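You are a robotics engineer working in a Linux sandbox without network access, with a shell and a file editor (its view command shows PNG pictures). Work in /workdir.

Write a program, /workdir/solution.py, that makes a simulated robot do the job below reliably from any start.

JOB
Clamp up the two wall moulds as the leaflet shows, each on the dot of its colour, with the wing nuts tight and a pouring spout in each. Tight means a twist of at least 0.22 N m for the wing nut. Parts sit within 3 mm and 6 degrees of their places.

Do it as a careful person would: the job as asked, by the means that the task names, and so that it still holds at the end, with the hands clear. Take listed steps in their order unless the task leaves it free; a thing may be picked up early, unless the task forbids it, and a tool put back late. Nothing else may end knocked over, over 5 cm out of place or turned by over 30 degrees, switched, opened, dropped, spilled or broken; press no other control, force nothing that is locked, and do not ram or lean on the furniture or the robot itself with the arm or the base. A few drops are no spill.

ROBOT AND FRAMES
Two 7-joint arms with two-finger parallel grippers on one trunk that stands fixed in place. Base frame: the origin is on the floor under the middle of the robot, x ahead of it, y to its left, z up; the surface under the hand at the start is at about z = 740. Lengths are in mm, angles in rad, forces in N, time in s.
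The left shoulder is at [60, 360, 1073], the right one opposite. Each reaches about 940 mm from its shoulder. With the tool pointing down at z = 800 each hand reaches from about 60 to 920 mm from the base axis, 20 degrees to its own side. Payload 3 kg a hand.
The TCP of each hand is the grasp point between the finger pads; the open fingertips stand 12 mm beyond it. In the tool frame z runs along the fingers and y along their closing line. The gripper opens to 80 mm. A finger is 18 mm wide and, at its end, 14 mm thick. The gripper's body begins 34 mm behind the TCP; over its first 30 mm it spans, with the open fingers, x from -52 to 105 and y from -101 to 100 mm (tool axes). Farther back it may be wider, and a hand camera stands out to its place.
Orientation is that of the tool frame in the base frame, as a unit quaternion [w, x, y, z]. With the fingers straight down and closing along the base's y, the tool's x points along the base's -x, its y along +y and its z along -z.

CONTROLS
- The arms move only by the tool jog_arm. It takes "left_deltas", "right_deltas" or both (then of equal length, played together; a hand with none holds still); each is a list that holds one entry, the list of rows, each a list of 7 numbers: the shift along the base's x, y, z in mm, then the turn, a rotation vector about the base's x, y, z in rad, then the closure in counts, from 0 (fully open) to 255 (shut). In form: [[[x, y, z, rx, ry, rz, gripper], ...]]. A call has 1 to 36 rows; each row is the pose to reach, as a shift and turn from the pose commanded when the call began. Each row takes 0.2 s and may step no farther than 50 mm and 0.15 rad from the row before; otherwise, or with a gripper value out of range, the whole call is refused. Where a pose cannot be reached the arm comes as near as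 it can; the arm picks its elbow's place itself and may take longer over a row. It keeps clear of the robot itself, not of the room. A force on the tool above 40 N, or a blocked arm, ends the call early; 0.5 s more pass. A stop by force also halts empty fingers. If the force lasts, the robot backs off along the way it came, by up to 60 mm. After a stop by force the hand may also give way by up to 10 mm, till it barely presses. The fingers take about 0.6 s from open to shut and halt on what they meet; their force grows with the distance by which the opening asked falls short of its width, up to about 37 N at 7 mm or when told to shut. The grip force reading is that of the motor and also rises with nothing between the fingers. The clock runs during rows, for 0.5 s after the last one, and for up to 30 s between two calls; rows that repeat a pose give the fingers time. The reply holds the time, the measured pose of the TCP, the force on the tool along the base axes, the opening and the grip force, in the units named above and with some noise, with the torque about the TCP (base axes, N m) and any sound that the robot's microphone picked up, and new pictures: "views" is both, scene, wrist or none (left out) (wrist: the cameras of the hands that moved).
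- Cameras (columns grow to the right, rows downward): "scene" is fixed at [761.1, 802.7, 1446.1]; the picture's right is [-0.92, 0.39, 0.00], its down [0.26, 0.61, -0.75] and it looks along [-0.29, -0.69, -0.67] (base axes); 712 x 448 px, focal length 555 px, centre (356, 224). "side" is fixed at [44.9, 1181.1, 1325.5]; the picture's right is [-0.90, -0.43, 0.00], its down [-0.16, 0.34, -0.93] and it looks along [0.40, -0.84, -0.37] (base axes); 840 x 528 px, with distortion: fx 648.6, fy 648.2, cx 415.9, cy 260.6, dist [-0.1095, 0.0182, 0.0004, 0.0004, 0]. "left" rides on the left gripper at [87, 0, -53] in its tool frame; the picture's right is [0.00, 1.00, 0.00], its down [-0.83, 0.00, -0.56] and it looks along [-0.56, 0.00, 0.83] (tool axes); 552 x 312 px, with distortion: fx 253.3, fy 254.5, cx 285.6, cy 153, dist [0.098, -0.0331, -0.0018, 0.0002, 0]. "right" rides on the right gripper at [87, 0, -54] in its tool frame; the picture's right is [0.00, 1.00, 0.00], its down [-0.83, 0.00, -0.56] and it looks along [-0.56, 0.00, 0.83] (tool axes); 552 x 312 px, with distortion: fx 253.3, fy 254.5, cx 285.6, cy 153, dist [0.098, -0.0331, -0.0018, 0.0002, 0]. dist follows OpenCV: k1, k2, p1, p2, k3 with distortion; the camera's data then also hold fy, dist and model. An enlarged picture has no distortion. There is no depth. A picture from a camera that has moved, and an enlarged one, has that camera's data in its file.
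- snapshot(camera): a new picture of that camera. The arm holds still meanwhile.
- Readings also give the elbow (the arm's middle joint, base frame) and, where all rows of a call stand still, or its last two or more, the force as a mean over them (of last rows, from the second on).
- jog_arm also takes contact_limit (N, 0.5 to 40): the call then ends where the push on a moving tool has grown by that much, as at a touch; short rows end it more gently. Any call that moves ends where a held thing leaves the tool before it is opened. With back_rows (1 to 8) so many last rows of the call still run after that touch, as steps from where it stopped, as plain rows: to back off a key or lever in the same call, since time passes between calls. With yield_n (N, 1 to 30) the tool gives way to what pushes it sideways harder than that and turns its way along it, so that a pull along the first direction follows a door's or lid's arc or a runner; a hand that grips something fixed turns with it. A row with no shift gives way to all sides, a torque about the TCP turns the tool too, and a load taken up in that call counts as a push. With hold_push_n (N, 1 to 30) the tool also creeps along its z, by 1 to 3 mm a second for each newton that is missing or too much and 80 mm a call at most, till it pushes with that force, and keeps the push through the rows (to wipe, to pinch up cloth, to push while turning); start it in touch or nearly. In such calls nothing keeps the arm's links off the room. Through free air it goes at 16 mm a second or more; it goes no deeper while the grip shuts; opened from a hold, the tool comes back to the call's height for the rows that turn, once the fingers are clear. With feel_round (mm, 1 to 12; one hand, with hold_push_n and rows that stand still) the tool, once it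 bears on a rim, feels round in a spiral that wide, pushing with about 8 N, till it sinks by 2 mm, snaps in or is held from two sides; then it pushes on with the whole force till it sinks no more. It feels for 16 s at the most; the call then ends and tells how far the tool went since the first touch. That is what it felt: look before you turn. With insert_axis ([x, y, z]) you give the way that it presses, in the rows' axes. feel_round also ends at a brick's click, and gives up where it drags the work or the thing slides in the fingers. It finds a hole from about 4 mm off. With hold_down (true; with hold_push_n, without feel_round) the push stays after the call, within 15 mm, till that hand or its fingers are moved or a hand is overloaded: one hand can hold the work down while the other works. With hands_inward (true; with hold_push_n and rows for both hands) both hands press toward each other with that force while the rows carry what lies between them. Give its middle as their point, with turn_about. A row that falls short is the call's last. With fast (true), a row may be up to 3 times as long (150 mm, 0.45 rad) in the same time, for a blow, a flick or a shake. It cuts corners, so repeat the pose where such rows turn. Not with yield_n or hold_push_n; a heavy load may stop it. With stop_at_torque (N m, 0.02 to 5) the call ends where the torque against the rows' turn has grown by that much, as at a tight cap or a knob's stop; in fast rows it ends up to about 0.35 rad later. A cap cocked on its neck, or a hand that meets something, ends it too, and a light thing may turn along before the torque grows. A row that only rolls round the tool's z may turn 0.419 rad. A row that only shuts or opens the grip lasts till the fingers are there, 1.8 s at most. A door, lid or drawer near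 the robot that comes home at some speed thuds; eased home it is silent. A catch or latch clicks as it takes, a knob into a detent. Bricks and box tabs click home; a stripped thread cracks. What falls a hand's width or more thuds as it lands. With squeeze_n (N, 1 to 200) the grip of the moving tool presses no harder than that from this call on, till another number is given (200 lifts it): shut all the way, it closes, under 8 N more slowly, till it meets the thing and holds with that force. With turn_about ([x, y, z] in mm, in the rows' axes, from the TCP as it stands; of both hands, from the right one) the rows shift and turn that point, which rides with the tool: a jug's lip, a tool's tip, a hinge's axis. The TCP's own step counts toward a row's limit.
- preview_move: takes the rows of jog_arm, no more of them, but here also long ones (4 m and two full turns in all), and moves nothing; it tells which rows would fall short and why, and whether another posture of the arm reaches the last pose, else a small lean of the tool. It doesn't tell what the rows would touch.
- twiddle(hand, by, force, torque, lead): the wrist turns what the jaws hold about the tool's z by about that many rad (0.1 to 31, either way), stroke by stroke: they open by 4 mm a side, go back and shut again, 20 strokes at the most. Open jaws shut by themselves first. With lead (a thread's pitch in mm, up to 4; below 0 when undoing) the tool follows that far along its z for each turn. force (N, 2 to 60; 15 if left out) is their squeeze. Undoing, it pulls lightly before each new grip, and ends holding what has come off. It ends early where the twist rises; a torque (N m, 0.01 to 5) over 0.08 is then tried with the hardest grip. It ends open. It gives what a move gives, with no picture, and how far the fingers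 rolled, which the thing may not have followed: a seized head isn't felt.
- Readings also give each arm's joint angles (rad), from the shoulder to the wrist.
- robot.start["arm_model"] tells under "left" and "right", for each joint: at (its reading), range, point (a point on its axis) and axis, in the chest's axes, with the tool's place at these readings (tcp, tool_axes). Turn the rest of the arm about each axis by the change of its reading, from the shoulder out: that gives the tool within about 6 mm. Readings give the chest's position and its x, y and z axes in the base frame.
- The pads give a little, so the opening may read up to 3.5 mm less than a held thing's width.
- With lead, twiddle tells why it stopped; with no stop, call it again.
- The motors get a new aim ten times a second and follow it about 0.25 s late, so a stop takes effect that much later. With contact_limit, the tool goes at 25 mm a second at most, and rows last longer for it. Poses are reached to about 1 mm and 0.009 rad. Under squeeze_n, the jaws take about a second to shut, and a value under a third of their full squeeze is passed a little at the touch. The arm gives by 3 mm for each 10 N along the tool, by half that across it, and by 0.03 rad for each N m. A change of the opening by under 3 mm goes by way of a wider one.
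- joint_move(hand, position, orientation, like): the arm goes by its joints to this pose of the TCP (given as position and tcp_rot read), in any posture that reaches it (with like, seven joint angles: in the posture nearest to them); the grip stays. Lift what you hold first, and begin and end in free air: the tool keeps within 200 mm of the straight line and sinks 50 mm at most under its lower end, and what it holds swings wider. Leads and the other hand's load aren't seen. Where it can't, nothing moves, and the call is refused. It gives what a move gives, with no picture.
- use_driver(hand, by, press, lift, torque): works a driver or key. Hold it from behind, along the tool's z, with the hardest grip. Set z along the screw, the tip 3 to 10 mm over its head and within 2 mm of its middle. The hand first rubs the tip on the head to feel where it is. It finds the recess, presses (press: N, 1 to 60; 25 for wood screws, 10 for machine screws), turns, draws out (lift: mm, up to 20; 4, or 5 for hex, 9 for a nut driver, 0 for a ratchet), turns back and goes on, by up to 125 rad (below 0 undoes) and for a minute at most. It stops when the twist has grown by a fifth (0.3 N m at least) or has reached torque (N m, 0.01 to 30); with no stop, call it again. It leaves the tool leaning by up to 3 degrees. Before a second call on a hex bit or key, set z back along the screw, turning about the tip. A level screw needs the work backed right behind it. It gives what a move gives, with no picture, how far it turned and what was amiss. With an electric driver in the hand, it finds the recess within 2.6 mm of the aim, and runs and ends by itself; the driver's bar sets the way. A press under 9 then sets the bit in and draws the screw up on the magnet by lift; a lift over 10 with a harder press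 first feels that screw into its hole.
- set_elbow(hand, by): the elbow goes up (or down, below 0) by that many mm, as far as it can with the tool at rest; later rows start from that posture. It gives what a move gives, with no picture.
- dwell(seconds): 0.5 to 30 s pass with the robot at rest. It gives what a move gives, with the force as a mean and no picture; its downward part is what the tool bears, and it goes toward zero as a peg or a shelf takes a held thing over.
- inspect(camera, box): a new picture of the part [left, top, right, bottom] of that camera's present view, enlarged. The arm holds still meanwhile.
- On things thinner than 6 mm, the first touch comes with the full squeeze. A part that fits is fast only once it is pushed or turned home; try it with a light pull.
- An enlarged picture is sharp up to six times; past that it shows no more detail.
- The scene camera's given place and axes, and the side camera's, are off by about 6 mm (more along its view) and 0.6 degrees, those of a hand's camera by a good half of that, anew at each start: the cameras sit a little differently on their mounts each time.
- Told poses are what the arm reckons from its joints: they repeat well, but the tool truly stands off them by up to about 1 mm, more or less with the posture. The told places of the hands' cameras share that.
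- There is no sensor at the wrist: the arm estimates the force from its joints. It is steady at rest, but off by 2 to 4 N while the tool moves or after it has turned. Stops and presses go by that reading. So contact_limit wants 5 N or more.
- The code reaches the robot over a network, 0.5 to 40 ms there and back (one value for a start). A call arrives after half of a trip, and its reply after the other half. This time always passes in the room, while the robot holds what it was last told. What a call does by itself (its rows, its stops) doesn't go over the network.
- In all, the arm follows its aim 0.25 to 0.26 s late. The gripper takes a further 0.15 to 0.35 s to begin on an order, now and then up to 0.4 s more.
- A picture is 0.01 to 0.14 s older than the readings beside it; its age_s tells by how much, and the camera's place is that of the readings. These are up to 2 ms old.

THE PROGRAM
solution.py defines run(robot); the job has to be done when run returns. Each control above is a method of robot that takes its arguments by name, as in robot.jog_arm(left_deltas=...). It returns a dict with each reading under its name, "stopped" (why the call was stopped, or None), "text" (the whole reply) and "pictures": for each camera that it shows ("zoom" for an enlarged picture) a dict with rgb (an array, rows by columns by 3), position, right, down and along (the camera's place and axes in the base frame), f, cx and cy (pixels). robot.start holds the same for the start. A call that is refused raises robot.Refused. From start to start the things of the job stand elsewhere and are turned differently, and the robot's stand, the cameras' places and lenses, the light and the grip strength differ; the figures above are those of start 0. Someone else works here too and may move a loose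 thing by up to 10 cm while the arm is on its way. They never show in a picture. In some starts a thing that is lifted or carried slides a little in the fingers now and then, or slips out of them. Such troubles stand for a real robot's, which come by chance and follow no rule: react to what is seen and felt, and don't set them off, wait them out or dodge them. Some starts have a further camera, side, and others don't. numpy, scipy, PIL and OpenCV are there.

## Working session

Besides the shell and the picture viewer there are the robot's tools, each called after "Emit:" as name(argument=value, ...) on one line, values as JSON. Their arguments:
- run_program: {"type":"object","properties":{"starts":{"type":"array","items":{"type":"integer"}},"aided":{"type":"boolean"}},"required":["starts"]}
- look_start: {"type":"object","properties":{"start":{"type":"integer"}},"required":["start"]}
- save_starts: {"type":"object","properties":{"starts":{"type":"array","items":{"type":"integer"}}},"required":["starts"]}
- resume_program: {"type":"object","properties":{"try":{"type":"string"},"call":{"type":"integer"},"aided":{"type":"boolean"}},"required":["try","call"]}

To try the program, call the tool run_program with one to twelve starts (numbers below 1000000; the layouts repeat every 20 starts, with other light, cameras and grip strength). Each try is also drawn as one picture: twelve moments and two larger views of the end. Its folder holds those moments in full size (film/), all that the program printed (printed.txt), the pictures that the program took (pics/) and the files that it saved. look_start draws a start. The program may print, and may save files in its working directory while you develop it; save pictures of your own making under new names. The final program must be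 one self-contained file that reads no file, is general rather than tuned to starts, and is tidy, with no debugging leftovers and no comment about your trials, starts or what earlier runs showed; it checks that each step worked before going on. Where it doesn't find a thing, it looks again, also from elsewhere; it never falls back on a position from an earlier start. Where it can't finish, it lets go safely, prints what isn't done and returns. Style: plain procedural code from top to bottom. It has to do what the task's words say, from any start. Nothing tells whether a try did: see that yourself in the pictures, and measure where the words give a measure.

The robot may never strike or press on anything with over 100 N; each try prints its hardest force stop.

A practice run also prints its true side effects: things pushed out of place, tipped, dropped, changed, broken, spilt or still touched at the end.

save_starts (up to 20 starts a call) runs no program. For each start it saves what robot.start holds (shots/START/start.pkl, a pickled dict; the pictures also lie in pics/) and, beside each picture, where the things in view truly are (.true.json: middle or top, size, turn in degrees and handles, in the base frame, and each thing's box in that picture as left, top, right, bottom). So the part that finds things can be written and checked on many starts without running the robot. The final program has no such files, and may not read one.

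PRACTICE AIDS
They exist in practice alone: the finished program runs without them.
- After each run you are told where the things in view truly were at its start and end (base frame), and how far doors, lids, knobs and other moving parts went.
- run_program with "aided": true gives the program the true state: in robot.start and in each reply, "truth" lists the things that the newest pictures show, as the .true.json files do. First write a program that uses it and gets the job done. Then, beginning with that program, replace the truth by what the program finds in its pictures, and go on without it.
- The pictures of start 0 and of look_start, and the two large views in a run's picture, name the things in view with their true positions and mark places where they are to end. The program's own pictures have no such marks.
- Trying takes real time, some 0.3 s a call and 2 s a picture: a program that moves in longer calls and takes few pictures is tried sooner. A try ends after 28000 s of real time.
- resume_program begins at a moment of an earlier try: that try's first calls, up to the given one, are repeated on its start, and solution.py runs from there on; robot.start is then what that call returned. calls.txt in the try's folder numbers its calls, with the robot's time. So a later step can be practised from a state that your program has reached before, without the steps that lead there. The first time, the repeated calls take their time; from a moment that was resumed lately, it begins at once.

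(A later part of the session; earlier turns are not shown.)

Emit:
run_program(starts=[11,0,9,6], aided=true)

```text
start 11: the program crashed; ended at 458 s after 268 calls; force stops 0; side effects: none; picture: runs/016_start11/film.png
truly, at the start (base frame, mm): clamp plate middle [695.0, -5.0, 787.0], turned -90.0 degrees; keyed mould half middle [665.0, 226.0, 762.0], turned -79.0 degrees; holed mould half middle [630.0, 352.0, 756.0], turned 139.0 degrees; pouring spout middle [536.0, 352.0, 763.0], turned 12.0 degrees; keyed mould half middle [596.0, -250.0, 762.0], turned 24.0 degrees; holed mould half middle [469.0, -292.0, 755.0], turned 127.0 degrees; pouring spout middle [476.0, 307.0, 763.0], turned 117.0 degrees; clamp bar middle [590.0, -5.0, 769.0], turned -90.0 degrees; wing nut middle [674.0, -244.0, 761.0], turned -103.0 degrees; wing nut middle [529.0, -35.0, 761.0], turned -122.0 degrees; wing nut middle [596.0, -376.0, 750.0], turned 100.0 degrees; moulding work board middle [655.0, -5.0, 758.0], turned -90.0 degrees; moulding leaflet middle [936.0, -4.0, 873.0], turned -91.0 degrees
truly, at the end (base frame, mm): clamp plate middle [695.0, -5.0, 787.0], turned -90.0 degrees; keyed mould half middle [695.0, 53.0, 776.0], turned -90.0 degrees; holed mould half middle [695.0, 54.0, 792.0], turned 90.0 degrees; pouring spout middle [536.0, 352.0, 763.0], turned 12.0 degrees; keyed mould half middle [695.0, -63.0, 776.0], turned -90.0 degrees; holed mould half middle [384.0, -311.0, 749.0], turned 118.0 degrees; pouring spout middle [476.0, 307.0, 763.0], turned 117.0 degrees; clamp bar middle [590.0, -5.0, 769.0], turned -90.0 degrees; wing nut middle [674.0, -244.0, 761.0], turned -103.0 degrees; wing nut middle [529.0, -35.0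, 761.0], turned -122.0 degrees; wing nut middle [596.0, -376.0, 750.0], turned 100.0 degrees; yellow plug middle [390.0, 608.0, 746.0], turned -91.0 degrees; red plug middle [342.0, 625.0, 746.0], turned -91.0 degrees; blue plug middle [390.0, 642.0, 746.0], turned -91.0 degrees; white plug middle [342.0, 659.0, 746.0], turned -91.0 degrees; black plug middle [390.0, 676.0, 746.0], turned -91.0 degrees
Trouble: the blue holed half is no longer where it was
Trouble: the right hand was stopped on its way (stopped in row 18 (right hand): the arm was blocked; the commanded pose is now the measured one)
Trouble: the right hand was stopped on its way (stopped in row 8 (right hand): the arm was blocked (forearm on something outside); the commanded pose is now the measured one)
Trouble: the right hand was stopped on its way (stopped in row 5 (right hand): the arm was blocked (forearm on something outside); the commanded pose is now the measured one)
604 s
Traceback (most recent call last):
  File "solution.py", line 1688, in run
    try: _run(robot)
         ~~~~^^^^^^^
  File "solution.py", line 1622, in run
    travel(hand, PARK[hand])
    ~~~~~~^^^^^^^^^^^^^^^^^^
  File "solution.py", line 747, in travel
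    raise Trouble(f"the {hand} hand was stopped on its way ({state['reading']['stopped']})")
<run_path>.Trouble: the right hand was stopped on its way (stopped in row 2 (right hand): the arm was blocked (forearm on something outside); the commanded pose is now the measured one)

start 0: the program crashed; ended at 325 s after 196 calls; force stops 0; side effects: none; picture: runs/016_start0/film.png
truly, at the start (base frame, mm): clamp plate middle [695.0, 45.0, 787.0], turned -90.0 degrees; keyed mould half middle [632.0, 401.0, 758.0], turned -84.0 degrees; holed mould half middle [686.0, 282.0, 760.0], turned -111.0 degrees; pouring spout middle [455.0, 90.0, 763.0], turned -10.0 degrees; keyed mould half middle [770.0, -271.0, 762.0], turned -60.0 degrees; holed mould half middle [644.0, -303.0, 757.0], turned 95.0 degrees; pouring spout middle [468.0, 389.0, 763.0], turned -84.0 degrees; clamp bar middle [494.0, -89.0, 756.0], turned -4.0 degrees; wing nut middle [705.0, -167.0, 761.0], turned 145.0 degrees; wing nut middle [791.0, -112.0, 761.0], turned 125.0 degrees; wing nut middle [619.0, -191.0, 761.0], turned 82.0 degrees; moulding work board middle [655.0, 45.0, 758.0], turned -90.0 degrees
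truly, at the end (base frame, mm): clamp plate middle [695.0, 45.0, 787.0], turned -90.0 degrees; keyed mould half middle [695.0, 104.0, 776.0], turned -90.0 degrees; holed mould half middle [656.0, 313.0, 760.0], turned -113.0 degrees; pouring spout middle [455.0, 90.0, 763.0], turned -10.0 degrees; keyed mould half middle [695.0, -13.0, 776.0], turned -90.0 degrees; holed mould half middle [644.0, -303.0, 757.0], turned 95.0 degrees; pouring spout middle [468.0, 389.0, 763.0], turned -84.0 degrees; clamp bar middle [494.0, -89.0, 756.0], turned -4.0 degrees; wing nut middle [705.0, -167.0, 761.0], turned 145.0 degrees; wing nut middle [791.0, -112.0, 761.0], turned 125.0 degrees; wing nut middle [619.0, -191.0, 761.0], turned 82.0 degrees; yellow plug middle [390.0, 658.0, 746.0], turned -91.0 degrees; red plug middle [342.0, 675.0, 746.0], turned -91.0 degrees; blue plug middle [390.0, 692.0, 746.0], turned -91.0 degrees; white plug middle [342.0, 709.0, 746.0], turned -91.0 degrees; black plug middle [390.0, 726.0, 746.0], turned -91.0 degrees
Trouble: the pink holed half is no longer where it was
Trouble: the right hand was stopped on its way (stopped in row 13 (right hand): the arm was blocked (forearm on something outside); the commanded pose is now the measured one)
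Trouble: the right hand was stopped on its way (stopped in row 11 (right hand): the arm was blocked (forearm on something outside); the commanded pose is now the measured one)
Trouble: the right hand was stopped on its way (stopped in row 11 (right hand): the arm was blocked; the commanded pose is now the measured one)
422 s
Traceback (most recent call last):
  File "solution.py", line 1688, in run
    try: _run(robot)
         ~~~~^^^^^^^
  File "solution.py", line 1622, in run
    travel(hand, PARK[hand])
    ~~~~~~^^^^^^^^^^^^^^^^^^
  File "solution.py", line 747, in travel
    raise Trouble(f"the {hand} hand was stopped on its way ({state['reading']['stopped']})")
<run_path>.Trouble: the right hand was stopped on its way (stopped in row 2 (right hand): the arm was blocked (forearm on something outside); the commanded pose is now the measured one)

start 9: the program crashed; ended at 223 s after 139 calls; force stops 0; side effects: pressed on wallx- with the arm or base; picture: runs/016_start9/film.png
truly, at the start (base frame, mm): clamp plate middle [745.0, 95.0, 787.0], turned -90.0 degrees; keyed mould half middle [708.0, 318.0, 762.0], turned -40.0 degrees; holed mould half middle [678.0, 439.0, 757.0], turned -165.0 degrees; pouring spout middle [537.0, 432.0, 763.0], turned -40.0 degrees; keyed mould half middle [849.0, -182.0, 762.0], turned 101.0 degrees; holed mould half middle [567.0, -267.0, 749.0], turned -14.0 degrees; pouring spout middle [825.0, 207.0, 774.0], turned -135.0 degrees; clamp bar middle [495.0, 131.0, 753.0], turned -131.0 degrees; wing nut middle [832.0, -40.0, 761.0], turned 6.0 degrees; wing nut middle [622.0, -75.0, 761.0], turned 62.0 degrees; wing nut middle [670.0, -269.0, 750.0], turned -71.0 degrees; moulding work board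 middle [705.0, 95.0, 758.0], turned -90.0 degrees
truly, at the end (base frame, mm): clamp plate middle [745.0, 95.0, 787.0], turned -90.0 degrees; keyed mould half middle [708.0, 318.0, 762.0], turned -40.0 degrees; holed mould half middle [678.0, 439.0, 757.0], turned -165.0 degrees; pouring spout middle [537.0, 432.0, 763.0], turned -40.0 degrees; keyed mould half middle [849.0, -182.0, 762.0], turned 101.0 degrees; holed mould half middle [567.0, -267.0, 749.0], turned -14.0 degrees; pouring spout middle [825.0, 207.0, 774.0], turned -135.0 degrees; clamp bar middle [495.0, 131.0, 753.0], turned -131.0 degrees; wing nut middle [802.0, -128.0, 761.0], turned -12.0 degrees; wing nut middle [622.0, -75.0, 761.0], turned 62.0 degrees; wing nut middle [670.0, -269.0, 750.0], turned -71.0 degrees
Trouble: the nut 2 is no longer where it was
Trouble: the right hand was stopped on its way (stopped in row 11 (right hand): the arm was blocked (forearm on something outside); the commanded pose is now the measured one)
Trouble: the right hand was stopped on its way (stopped in row 10 (right hand): the arm was blocked; the commanded pose is now the measured one)
Trouble: the right hand was stopped on its way (stopped in row 10 (right hand): the arm was blocked (forearm on something outside); the commanded pose is now the measured one)
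304 s
Traceback (most recent call last):
  File "solution.py", line 1688, in run
    try: _run(robot)
         ~~~~^^^^^^^
  File "solution.py", line 1622, in run
    travel(hand, PARK[hand])
    ~~~~~~^^^^^^^^^^^^^^^^^^
  File "solution.py", line 747, in travel
    raise Trouble(f"the {hand} hand was stopped on its way ({state['reading']['stopped']})")
<run_path>.Trouble: the right hand was stopped on its way (stopped in row 3 (right hand): the arm was blocked (forearm on something outside); the commanded pose is now the measured one)

start 6: the program ran to its end; ended at 1541 s after 1094 calls; force stops 0; side effects: none; picture: runs/016_start6/film.png
truly, at the start (base frame, mm): clamp plate middle [745.0, -5.0, 787.0], turned -90.0 degrees; keyed mould half middle [508.0, 158.0, 751.0], turned 55.0 degrees; holed mould half middle [696.0, 344.0, 756.0], turned 8.0 degrees; pouring spout middle [611.0, 143.0, 774.0], turned -34.0 degrees; keyed mould half middle [722.0, -237.0, 762.0], turned -156.0 degrees; holed mould half middle [529.0, -97.0, 756.0], turned 125.0 degrees; pouring spout middle [807.0, 208.0, 774.0], turned -97.0 degrees; clamp bar middle [538.0, 34.0, 756.0], turned 4.0 degrees; wing nut middle [573.0, -360.0, 747.0], turned -3.0 degrees; wing nut middle [540.0, -265.0, 750.0], turned -89.0 degrees; wing nut middle [838.0, -250.0, 761.0], turned 142.0 degrees; moulding work board middle [705.0, -5.0, 758.0], turned -90.0 degrees; moulding leaflet middle [968.0, 44.0, 873.0], turned -90.0 degrees
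truly, at the end (base frame, mm): clamp plate middle [752.0, -4.0, 787.0], turned -90.0 degrees; keyed mould half middle [753.0, 54.0, 776.0], turned -91.0 degrees; holed mould half middle [753.0, 54.0, 792.0], turned -91.0 degrees; pouring spout middle [752.0, -62.0, 816.0], turned -4.0 degrees; keyed mould half middle [752.0, -62.0, 776.0], turned -91.0 degrees; holed mould half middle [752.0, -62.0, 792.0], turned 89.0 degrees; pouring spout middle [753.0, 53.0, 816.0], turned -159.0 degrees; clamp bar middle [752.0, -4.0, 807.0], turned -91.0 degrees; wing nut middle [751.0, -120.0, 823.0], turned 112.0 degrees; wing nut middle [753.0, 112.0, 823.0], turned -90.0 degrees; wing nut middle [752.0, -4.0, 823.0], turned -66.0 degrees; yellow plug middle [440.0, 608.0, 746.0], turned -91.0 degrees; red plug middle [392.0, 625.0, 746.0], turned -91.0 degrees; blue plug middle [440.0, 642.0, 746.0], turned -91.0 degrees; white plug middle [392.0, 659.0, 746.0], turned -91.0 degrees; black plug middle [440.0, 676.0, 746.0], turned -91.0 degrees
Both moulds are clamped up.
2328 s
```

```bash
cd /workdir && ls src exp tools runs | head -150 && wc src/*.py
```

```text
exp:
cal1.py
cal2.py
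col.py
const0.py
det.py
dev.py
dev2.py
dev3.py
dims.py
e1.py
e2.py
e3.py
e4.py
e5.py
e6.py
e7.py
e8.py
e9.py
m1.py
m2.py
m3.py
m4.py
m5.py
m6.py
mount0.pkl
mount0b.pkl
plan1.py
plan2.py
plan3.py
replay.py
small1.py

runs:
002_start0
003_start0
004_start0
005_start0
006_start0
007_start0
008_start0
009_start0
010_start0
011_start0
011_start1
011_start2
011_start3
011_start4
011_start5
011_start6
011_start7
011_start8
011_start9
012_start10
012_start11
012_start12
012_start13
012_start14
012_start15
012_start16
012_start17
012_start18
012_start19
013_start0
014_start12
014_start19
014_start3
014_start6
015_start0
015_start1
015_start10
015_start11
015_start2
015_start3
015_start4
015_start5
015_start6
015_start7
015_start8
015_start9
016_start0
016_start11
016_start6
016_start9

src:
a_head.py
b_arm.py
c_shape.py
d_parts.py
e_vision.py
f_room.py
g_look.py
h_find.py
i_plan.py
j_hands.py
k_nuts.py
z_run.py

tools:
base0.py
build.sh
mont.py
odd.py
off.py
   90   262  2019 src/a_head.py
  135   747  5967 src/b_arm.py
   68   398  3349 src/c_shape.py
  115   749  5439 src/d_parts.py
  199  1293 10296 src/e_vision.py
  140   853  6772 src/f_room.py
  113   792  6304 src/g_look.py
  219  1552 12060 src/h_find.py
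  143  1101  8053 src/i_plan.py
  198  1098  8867 src/j_hands.py
   84   444  3855 src/k_nuts.py
  119   521  4829 src/z_run.py
 1623  9810 77810 total
```

```bash
cd /workdir && cat src/a_head.py src/b_arm.py src/c_shape.py src/d_parts.py
```

```text
"""Clamp up two wall moulds: keyed halves, holed halves, bar, wing nuts, pouring spouts.

Lengths are in mm and angles in rad. A pose is a 4 x 4 matrix in the base frame.
"""
import itertools

import cv2
import numpy as np
from scipy.spatial import ConvexHull
from scipy.spatial.transform import Rotation

HANDS = ("left", "right")
SIDE = {"left": 1, "right": -1}
UP = np.array([0.0, 0.0, 1.0])
TABLE = 740.0
AREA_LOW, AREA_HIGH = np.array([200, -640]), np.array([1160, 720])

state = {}


class Trouble(Exception):
    """A step did not work; it may be tried again."""


# ---------------------------------------------------------------- poses

def shift(x=0.0, y=0.0, z=0.0):
    pose = np.eye(4)
    pose[:3, 3] = x, y, z
    return pose


def turn(x=0.0, y=0.0, z=0.0):
    pose = np.eye(4)
    pose[:3, :3] = Rotation.from_rotvec([x, y, z]).as_matrix()
    return pose


def inv(pose):
    return np.linalg.inv(pose)


def apply(pose, points):
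    return np.asarray(points, float) @ pose[:3, :3].T + pose[:3, 3]


def apply_all(poses, points):
    return points @ poses[:, :3, :3].transpose(0, 2, 1) + poses[:, None, :3, 3]


def rotvec(pose):
    return Rotation.from_matrix(pose[:3, :3]).as_rotvec()


def norm(vectors):
    return np.sqrt(np.einsum("...i,...i", vectors, vectors))


def unit(vectors):
    return vectors / np.maximum(norm(vectors), 1e-9)[..., None]


def yaw_of(pose):
    return np.arctan2(pose[1, 0], pose[0, 0])


def tilt_of(pose):
    return np.arccos(np.clip(pose[2, 2], -1, 1))


def wrap(angle, period=2 * np.pi):
    return (angle + period / 2) % period - period / 2


def nudge(pose, step):
    """The pose after a small shift and turn in its own axes."""
    return pose @ shift(*step[:3]) @ turn(*step[3:])


def grid(xs, ys, zs):
    return np.stack(np.meshgrid(xs, ys, zs, indexing="ij"), -1).astype(float)


def circle(count, whole=2 * np.pi):
    return np.arange(count) * whole / count


DOWN = turn(y=np.pi)
MOUNT = shift(86.6, 0, -53.3) @ turn(y=-0.597) @ turn(z=np.pi / 2)


# ---------------------------------------------------------------- arms

def call(name, **arguments):
    reply = getattr(state["robot"], name)(**arguments)
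    if "left_position" in reply:
        state["reading"] = reply
    return reply


def reading(hand, name):
    return np.array(state["reading"][f"{hand}_{name}"], float)


def tool_pose(hand):
    pose = shift(*reading(hand, "position"))
    pose[:3, :3] = Rotation.from_quat(np.roll(reading(hand, "tcp_rot"), -1)).as_matrix()
    return pose


def arm_model(start, hand):
    """Joint axes and tool pose of an arm in the base frame."""
    told = start["arm_model"][hand]
    chest = shift(*start["chest position"])
    chest[:3, :3] = np.transpose(start["chest axes"])
    tool = shift(*told["tcp"])
    tool[:3, :3] = np.transpose(told["tool_axes"])
    limits = np.array(told["range"]) + [0.15, -0.15]
    limits[3, 0] = 0.74  # short of the stretched elbow, where the arm loses its way
    limits[5, 0] = 0.25  # short of the stretched wrist
    return {"at": np.array(told["at"]), "limits": limits, "tool": chest @ tool,
            "points": apply(chest, told["point"]), "axes": unit(np.array(told["axis"]) @ chest[:3, :3].T)}


def forward(hand, joints):
    """Tool poses, joint axes and points on them, for rows of joint angles."""
    arm = state["arms"][hand]
    motion = np.tile(np.eye(4), (len(joints), 1, 1))
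    step = motion.copy()
    axes, points = [], []
    for axis, point, angle in zip(arm["axes"], arm["points"], (joints - arm["at"]).T):
        axes.append(motion[:, :3, :3] @ axis)
        points.append(motion[:, :3, :3] @ point + motion[:, :3, 3])
        step[:, :3, :3] = Rotation.from_rotvec(np.outer(angle, axis)).as_matrix()
        step[:, :3, 3] = point - step[:, :3, :3] @ point
        motion = motion @ step
    return motion @ arm["tool"], np.stack(axes, 1), np.stack(points, 1)


def solve_arm(hand, poses):
    """Elbow-up joint angles for tool poses, and which of the poses are in safe reach."""
    arm = state["arms"][hand]
    poses = np.reshape(poses, (-1, 4, 4))
    low, high = arm["limits"].T
    free = [0, 1, 3, 4, 5]
    joints = np.tile([0, 0.5, 0, 1.8, 0, 1.0, 0], (len(poses), 1))
    for _ in range(16):
        tool, axes, points = forward(hand, joints)
        miss = np.hstack([poses[:, :3, 3] - tool[:, :3, 3], 300 * (poses[:, :3, 2] - tool[:, :3, 2])])
        rates = np.concatenate([np.cross(axes, tool[:, None, :3, 3] - points),
                                300 * np.cross(axes, tool[:, None, :3, 2])], 2)[:, free]
        step = np.linalg.solve(rates @ rates.transpose(0, 2, 1) + 25 * np.eye(5), rates @ miss[..., None])[..., 0]
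        joints[:, free] += step / np.maximum(1, np.abs(step).max(1, keepdims=True) / 0.4)
        joints = np.clip(joints, low, high)
    have, want = tool[:, :3, 0], poses[:, :3, 0]
    roll = np.arctan2((np.cross(have, want) * axes[:, 6]).sum(1), (have * want).sum(1))
    middle = (low[6] + high[6]) / 2
    joints[:, 6] = middle + wrap(roll - middle)
    return joints, (norm(miss) < 0.5) & (joints[:, 6] > low[6]) & (joints[:, 6] < high[6])


def in_reach(hand, pose):
    return bool(solve_arm(hand, pose)[1].all())


def roll_sign(hand):
    """+1 where the last joint counts a roll about the tool's z as positive."""
    arm = state["arms"][hand]
    return np.sign(arm["axes"][6] @ arm["tool"][:3, 2])


def between(hand, start, end, fractions):
    """Poses on the straight way from start to end, rolling the way that the wrist allows."""
    first, last = solve_arm(hand, [start, end])[0][:, 6]
    roll = roll_sign(hand) * (last - first)
    rest = rotvec(end @ turn(z=-roll) @ inv(start))
    poses = []
    for part in fractions:
        pose = turn(*rest * part) @ start @ turn(z=roll * part)
        pose[:3, 3] = start[:3, 3] + part * (end[:3, 3] - start[:3, 3])
        poses.append(pose)
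    return poses


def send(hand, poses, gaps=None, free=False, **options):
    """One jog through the poses. The pose last ordered is kept up to date from where the tool lands in free air."""
    start = state["aim"][hand]
    gaps = gaps or [state["gap"][hand]] * len(poses)
    rows = [[*(pose[:3, 3] - start[:3, 3]).tolist(), *rotvec(pose @ inv(start)).tolist(),
             float(np.clip(255 * (1 - gap / 80), 0, 255))] for pose, gap in zip(poses, gaps)]
    reply = call("jog_arm", **{f"{hand}_deltas": [rows]}, **options)
    state["gap"][hand] = gaps[-1]
    off = inv(poses[-1]) @ tool_pose(hand)
    if reply["stopped"] or "hold_push_n" in options or "yield_n" in options:
        state["aim"][hand], state["landings"][hand] = tool_pose(hand), 0
    elif free:
        state["landings"][hand] = min(state["landings"][hand] + 1, 5)
        state["aim"][hand] = nudge(poses[-1], np.r_[off[:3, 3], rotvec(off)] / state["landings"][hand])
    else:
        state["aim"][hand] = poses[-1]
    return reply


def move(hand, *targets, stride=40.0, free=True, **options):
    """Straight moves through the targets, easing in and out, at most stride mm a row."""
    poses = [state["aim"][hand]]
    for target in targets:
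        rough = between(hand, poses[-1], target, np.linspace(0, 1, 9))
        angle = 8 * max(norm(rotvec(b @ inv(a))) for a, b in zip(rough, rough[1:]))
        count = int(1.3 * max(norm(target[:3, 3] - poses[-1][:3, 3]) / stride, angle / 0.13)) + 1
        even = np.arange(1, count + 1) / count
        poses += between(hand, poses[-1], target, even - 0.3 * np.sin(2 * np.pi * even) / (2 * np.pi))
    poses = poses[1:] + poses[-1:]
    while poses:
        start = state["aim"][hand]
        count = next((k for k, pose in enumerate(poses[:36]) if norm(rotvec(pose @ inv(start))) > 2.4), 36)
        reply = send(hand, poses[:count], free=free and len(poses) <= count, **options)
        if reply["stopped"]:
            break
        poses = poses[count:]
    return reply


def grip(hand, gap, **options):
    return send(hand, [state["aim"][hand]], [gap], **options)

# ---------------------------------------------------------------- shapes

def box(x0, x1, y0, y1, z0, z1):
    return np.array(list(itertools.product((x0, x1), (y0, y1), (z0, z1))), float)


def ring(radius, z, x=0.0, y=0.0, sides=24):
    angles = circle(sides)
    return np.column_stack([x + radius * np.cos(angles), y + radius * np.sin(angles), np.full(sides, z)])


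def turned(profile, x=0.0, y=0.0, sides=24):
    """Corners of a round body, from pairs of radius and height."""
    return np.vstack([ring(radius, z, x, y, sides) for radius, z in profile])


def make_shape(bodies, marks=(), spacing=2.0, spin=1.0):
    """A thing made of convex bodies and of outlines on its faces, with points along all its edges."""
    solids, edges = [], []
    for corners in bodies:
        hull = ConvexHull(corners)
        middle = corners.mean(0)
        solids.append({"planes": np.unique(hull.equations.round(5), axis=0), "corners": corners,
                       "middle": middle, "radius": norm(corners - middle).max()})
        for face, neighbours in enumerate(hull.neighbors):
            for other in neighbours[neighbours > face]:
                one, two = hull.equations[face, :3], hull.equations[other, :3]
                if one @ two < 0.9999:
                    a, b = corners[np.intersect1d(hull.simplices[face], hull.simplices[other])]
                    edges.append((a, b, one, two, one @ two < 0.88))
    for outline, facing in marks:
        edges += [(a, b, facing, facing, True) for a, b in zip(outline, np.roll(outline, -1, 0))]
    rows = []
    for a, b, one, two, sharp in edges:
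        count = int(norm(b - a) / spacing + 0.93)
        rows += [(a + (b - a) * (k + 0.5) / count, unit(b - a), one, two, sharp) for k in range(count)]
    shape = dict(zip(("points", "ways", "one", "two", "sharp"), map(np.array, zip(*rows))))
    return {**shape, "solids": solids, "corners": np.vstack(bodies), "freedom": np.array([1, 1, 1, 1, 1, spin])}


def joined(pieces):
    """One shape from pairs of shape and pose."""
    whole = {"sharp": np.concatenate([shape["sharp"] for shape, _ in pieces]), "freedom": np.ones(6)}
    for key in ("points", "corners"):
        whole[key] = np.vstack([apply(pose, shape[key]) for shape, pose in pieces])
    for key in ("ways", "one", "two"):
        whole[key] = np.vstack([shape[key] @ pose[:3, :3].T for shape, pose in pieces])
    whole["solids"] = [{"planes": solid["planes"] @ inv(pose), "corners": apply(pose, solid["corners"]),
                        "middle": apply(pose, solid["middle"]), "radius": solid["radius"]}
                       for shape, pose in pieces for solid in shape["solids"]]
    return whole


def skin(bodies, spacing):
    """Points all over the surfaces of convex bodies."""
    points = list(bodies)
    for corners in bodies:
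        for face in corners[ConvexHull(corners).simplices]:
            count = int(2 * norm(face - np.roll(face, 1, 0)).max() / spacing) + 1
            shares = [(a, b, count - a - b) for a in range(count + 1) for b in range(count + 1 - a)]
            points.append(np.array(shares) @ face / count)
    points = np.vstack(points)
    return points[np.unique((points / spacing).round(), axis=0, return_index=True)[1]]


def skin_of(shape, spacing):
    return skin([solid["corners"] for solid in shape["solids"]], spacing)

STUDS = (-116.0, 0.0, 116.0)
DOTS = {"pink": -58.0, "blue": 58.0}
KEYS = ((33.2, -18.15), (-33.2, 18.15))
PLATE_TOP, STUD_TOP, HALF_HEIGHT, BAR_HEIGHT, BOARD_HEIGHT = 14.0, 72.0, 18.0, 12.0, 11.0
BAR_TOP = PLATE_TOP + 2 * HALF_HEIGHT + BAR_HEIGHT


def plate_shape():
    bodies = [np.vstack([box(-145, 145, -45, 45, 0, 13), box(-144, 144, -44, 44, 1, PLATE_TOP)])]
    bodies += [turned([(2.95, PLATE_TOP), (2.95, 71), (2, STUD_TOP)], x, 0, 16) for x in STUDS]
    for dot, (x, y), a, b in itertools.product(DOTS.values(), ((30, 31), (46, 16)), (-1, 1), (-1, 1)):
        bodies.append(turned([(2.9, PLATE_TOP), (2.9, 18.7), (1.57, 21)], dot + a * x, b * y, 14))
    return make_shape(bodies, [(ring(12.95, PLATE_TOP, x), UP) for x in DOTS.values()], 3.0)


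def keyed_shape(mirror):
    keys = [turned([(4.05, HALF_HEIGHT), (2.85, 23)], mirror * x, y) for x, y in KEYS]
    cavity = [(-25.2, -17.1), (25.2, -17.1), (25.2, 17.1), (20.5, 17.1), (-17, -7.2), (-25.2, -7.2)]
    outline = np.array([[mirror * x, y, HALF_HEIGHT] for x, y in cavity])
    return make_shape([box(-42.5, 42.5, -27.5, 27.5, 0, HALF_HEIGHT), *keys], [(outline, UP)])


def bore(radius, height, x=0.0):
    return [(ring(radius, height, x), UP), (ring(radius, 0, x), -UP)]


def holed_shape(mirror):
    sockets = [(ring(4.6, 0, mirror * x, y), -UP) for x, y in KEYS]
    return make_shape([box(-42.5, 42.5, -27.5, 27.5, 0, HALF_HEIGHT)], bore(5.23, HALF_HEIGHT) + sockets)


def nut_shape():
    wing = [(5.5, 3.2), (10.85, 3.2), (17.95, 12.9), (16.7, 20), (11, 20), (5.5, 10.3)]
    wings = [np.array([[a * x, y, z] for x, z in wing for y in (-1.7, 1.7)]) for a in (-1, 1)]
    return make_shape([turned([(8, 0), (8, 11)]), *wings], bore(3.27, 11), 1.0)


def leaflet_shape():
    section = [(0, 0), (0, 3), (139.5, 265), (143, 263), (4, 0)]
    return make_shape([np.array([[x, y, z] for y, z in section for x in (-210, 210)], float)], spacing=5.0)


SHAPES = {
    "plate": plate_shape(),
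    "pink keyed half": keyed_shape(1),
    "blue keyed half": keyed_shape(-1),
    "pink holed half": holed_shape(1),
    "blue holed half": holed_shape(-1),
    "bar": make_shape([box(-135, 135, -25, 25, 0, BAR_HEIGHT)],
                      [mark for x in STUDS for mark in bore(3.27, BAR_HEIGHT, x)]
                      + [mark for x in DOTS.values() for mark in bore(5.23, BAR_HEIGHT, x)], 3.0),
    "nut": nut_shape(),
    "spout": make_shape([turned([(3.75, 0), (4.4, 1.3), (4.4, 20)]), turned([(9, 20), (15, 32), (15, 46)])],
                        [(ring(13.66, 46), UP)], 1.5, spin=1e-3),
    "board": make_shape([box(-330, 330, -150, 150, 0, BOARD_HEIGHT), box(-310, -180, -135, -85, BOARD_HEIGHT, 37),
                         box(-90, -80, -100, -30, BOARD_HEIGHT, 23), box(80, 90, -100, -30, BOARD_HEIGHT, 23)],
                        [(ring(5.5, 37, x, -110), UP) for x in (-280, -210)], 5.0),
    "leaflet": leaflet_shape(),
    "finger": make_shape([box(-9.7, 9.7, -0.5, 14.5, -7, 12.4),
                          np.vstack([box(-10, 10, 7, 16, -8, -6), box(-11, 11, 10, 27, -35, -26)])]),
}
HAND_BODIES = [np.vstack([box(-21, 21, -103, 103, -45, -32), box(-33, 33, -103, 103, -110, -80)]),
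               box(-54, -25, -28, 28, -85, -42),
               np.array([[x, y, z] for x, z in ((98, -47), (112, -70), (86, -85), (70, -61)) for y in (-15, 15)], float),
               np.array([[x, y, z] for x, z in ((80, -66), (80, -80), (25, -88), (25, -100)) for y in (-6, 6)], float),
               turned([(47, -108), (92, -112), (92, -140), (60, -260)], sides=12)]

BODY_SKIN = np.vstack([skin(HAND_BODIES[:-1], 12), skin(HAND_BODIES[-1:], 30)])
FINGER_SKIN = skin_of(SHAPES["finger"], 4)

# The steps of the leaflet: each part with its place on the plate. The middle nut holds the bar level for the others.
PLACES = {
    **{f"{colour} keyed half": shift(x, 0, PLATE_TOP) for colour, x in DOTS.items()},
    **{f"{colour} holed half": shift(x, 0, PLATE_TOP + HALF_HEIGHT) for colour, x in DOTS.items()},
    "bar": shift(z=BAR_TOP - BAR_HEIGHT),
    **{f"nut {k + 1}": shift(x, 0, STUD_TOP - 4) for k, x in enumerate(sorted(STUDS, key=abs))},
    **{f"spout {k + 1}": shift(x, 0, BAR_TOP - 20) for k, x in enumerate(DOTS.values())},
}
# The ways in which a part can lie on a level surface, the upright one first.
ATTITUDES = {
    "half": [turn(y=angle) for angle in (0, np.pi, np.pi / 2, -np.pi / 2)],
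    "bar": [turn()],
    "plate": [turn()],
    "nut": [turn(x=angle) for angle in (0, np.pi / 2, 2.18, np.pi)] + [turn(x=1.6) @ turn(z=z) for z in (-0.36, 0.36)],
    "spout": [turn(x=angle) for angle in (0, 1.22, np.pi)],
}


def kind_of(name):
    return next(kind for kind in ("plate", "half", "bar", "nut", "spout", "board", "leaflet") if kind in name)


def is_small(name):
    return kind_of(name) in ("nut", "spout")


def named(word):
    return [name for name in PLACES if word in name]


def shape_of(name):
    return next(shape for kind, shape in SHAPES.items() if kind in name)


def resting(name, attitude, place):
    """The pose of a part that lies in this attitude with its middle over a place of a level surface."""
    corners = apply(attitude, shape_of(name)["corners"])
    low, high = corners.min(0), corners.max(0)
    return shift(*place) @ shift(*-(low + high)[:2] / 2, -low[2]) @ attitude


def middle_of(name, pose):
    corners = shape_of(name)["corners"]
    return apply(pose, (corners.min(0) + corners.max(0)) / 2)
```

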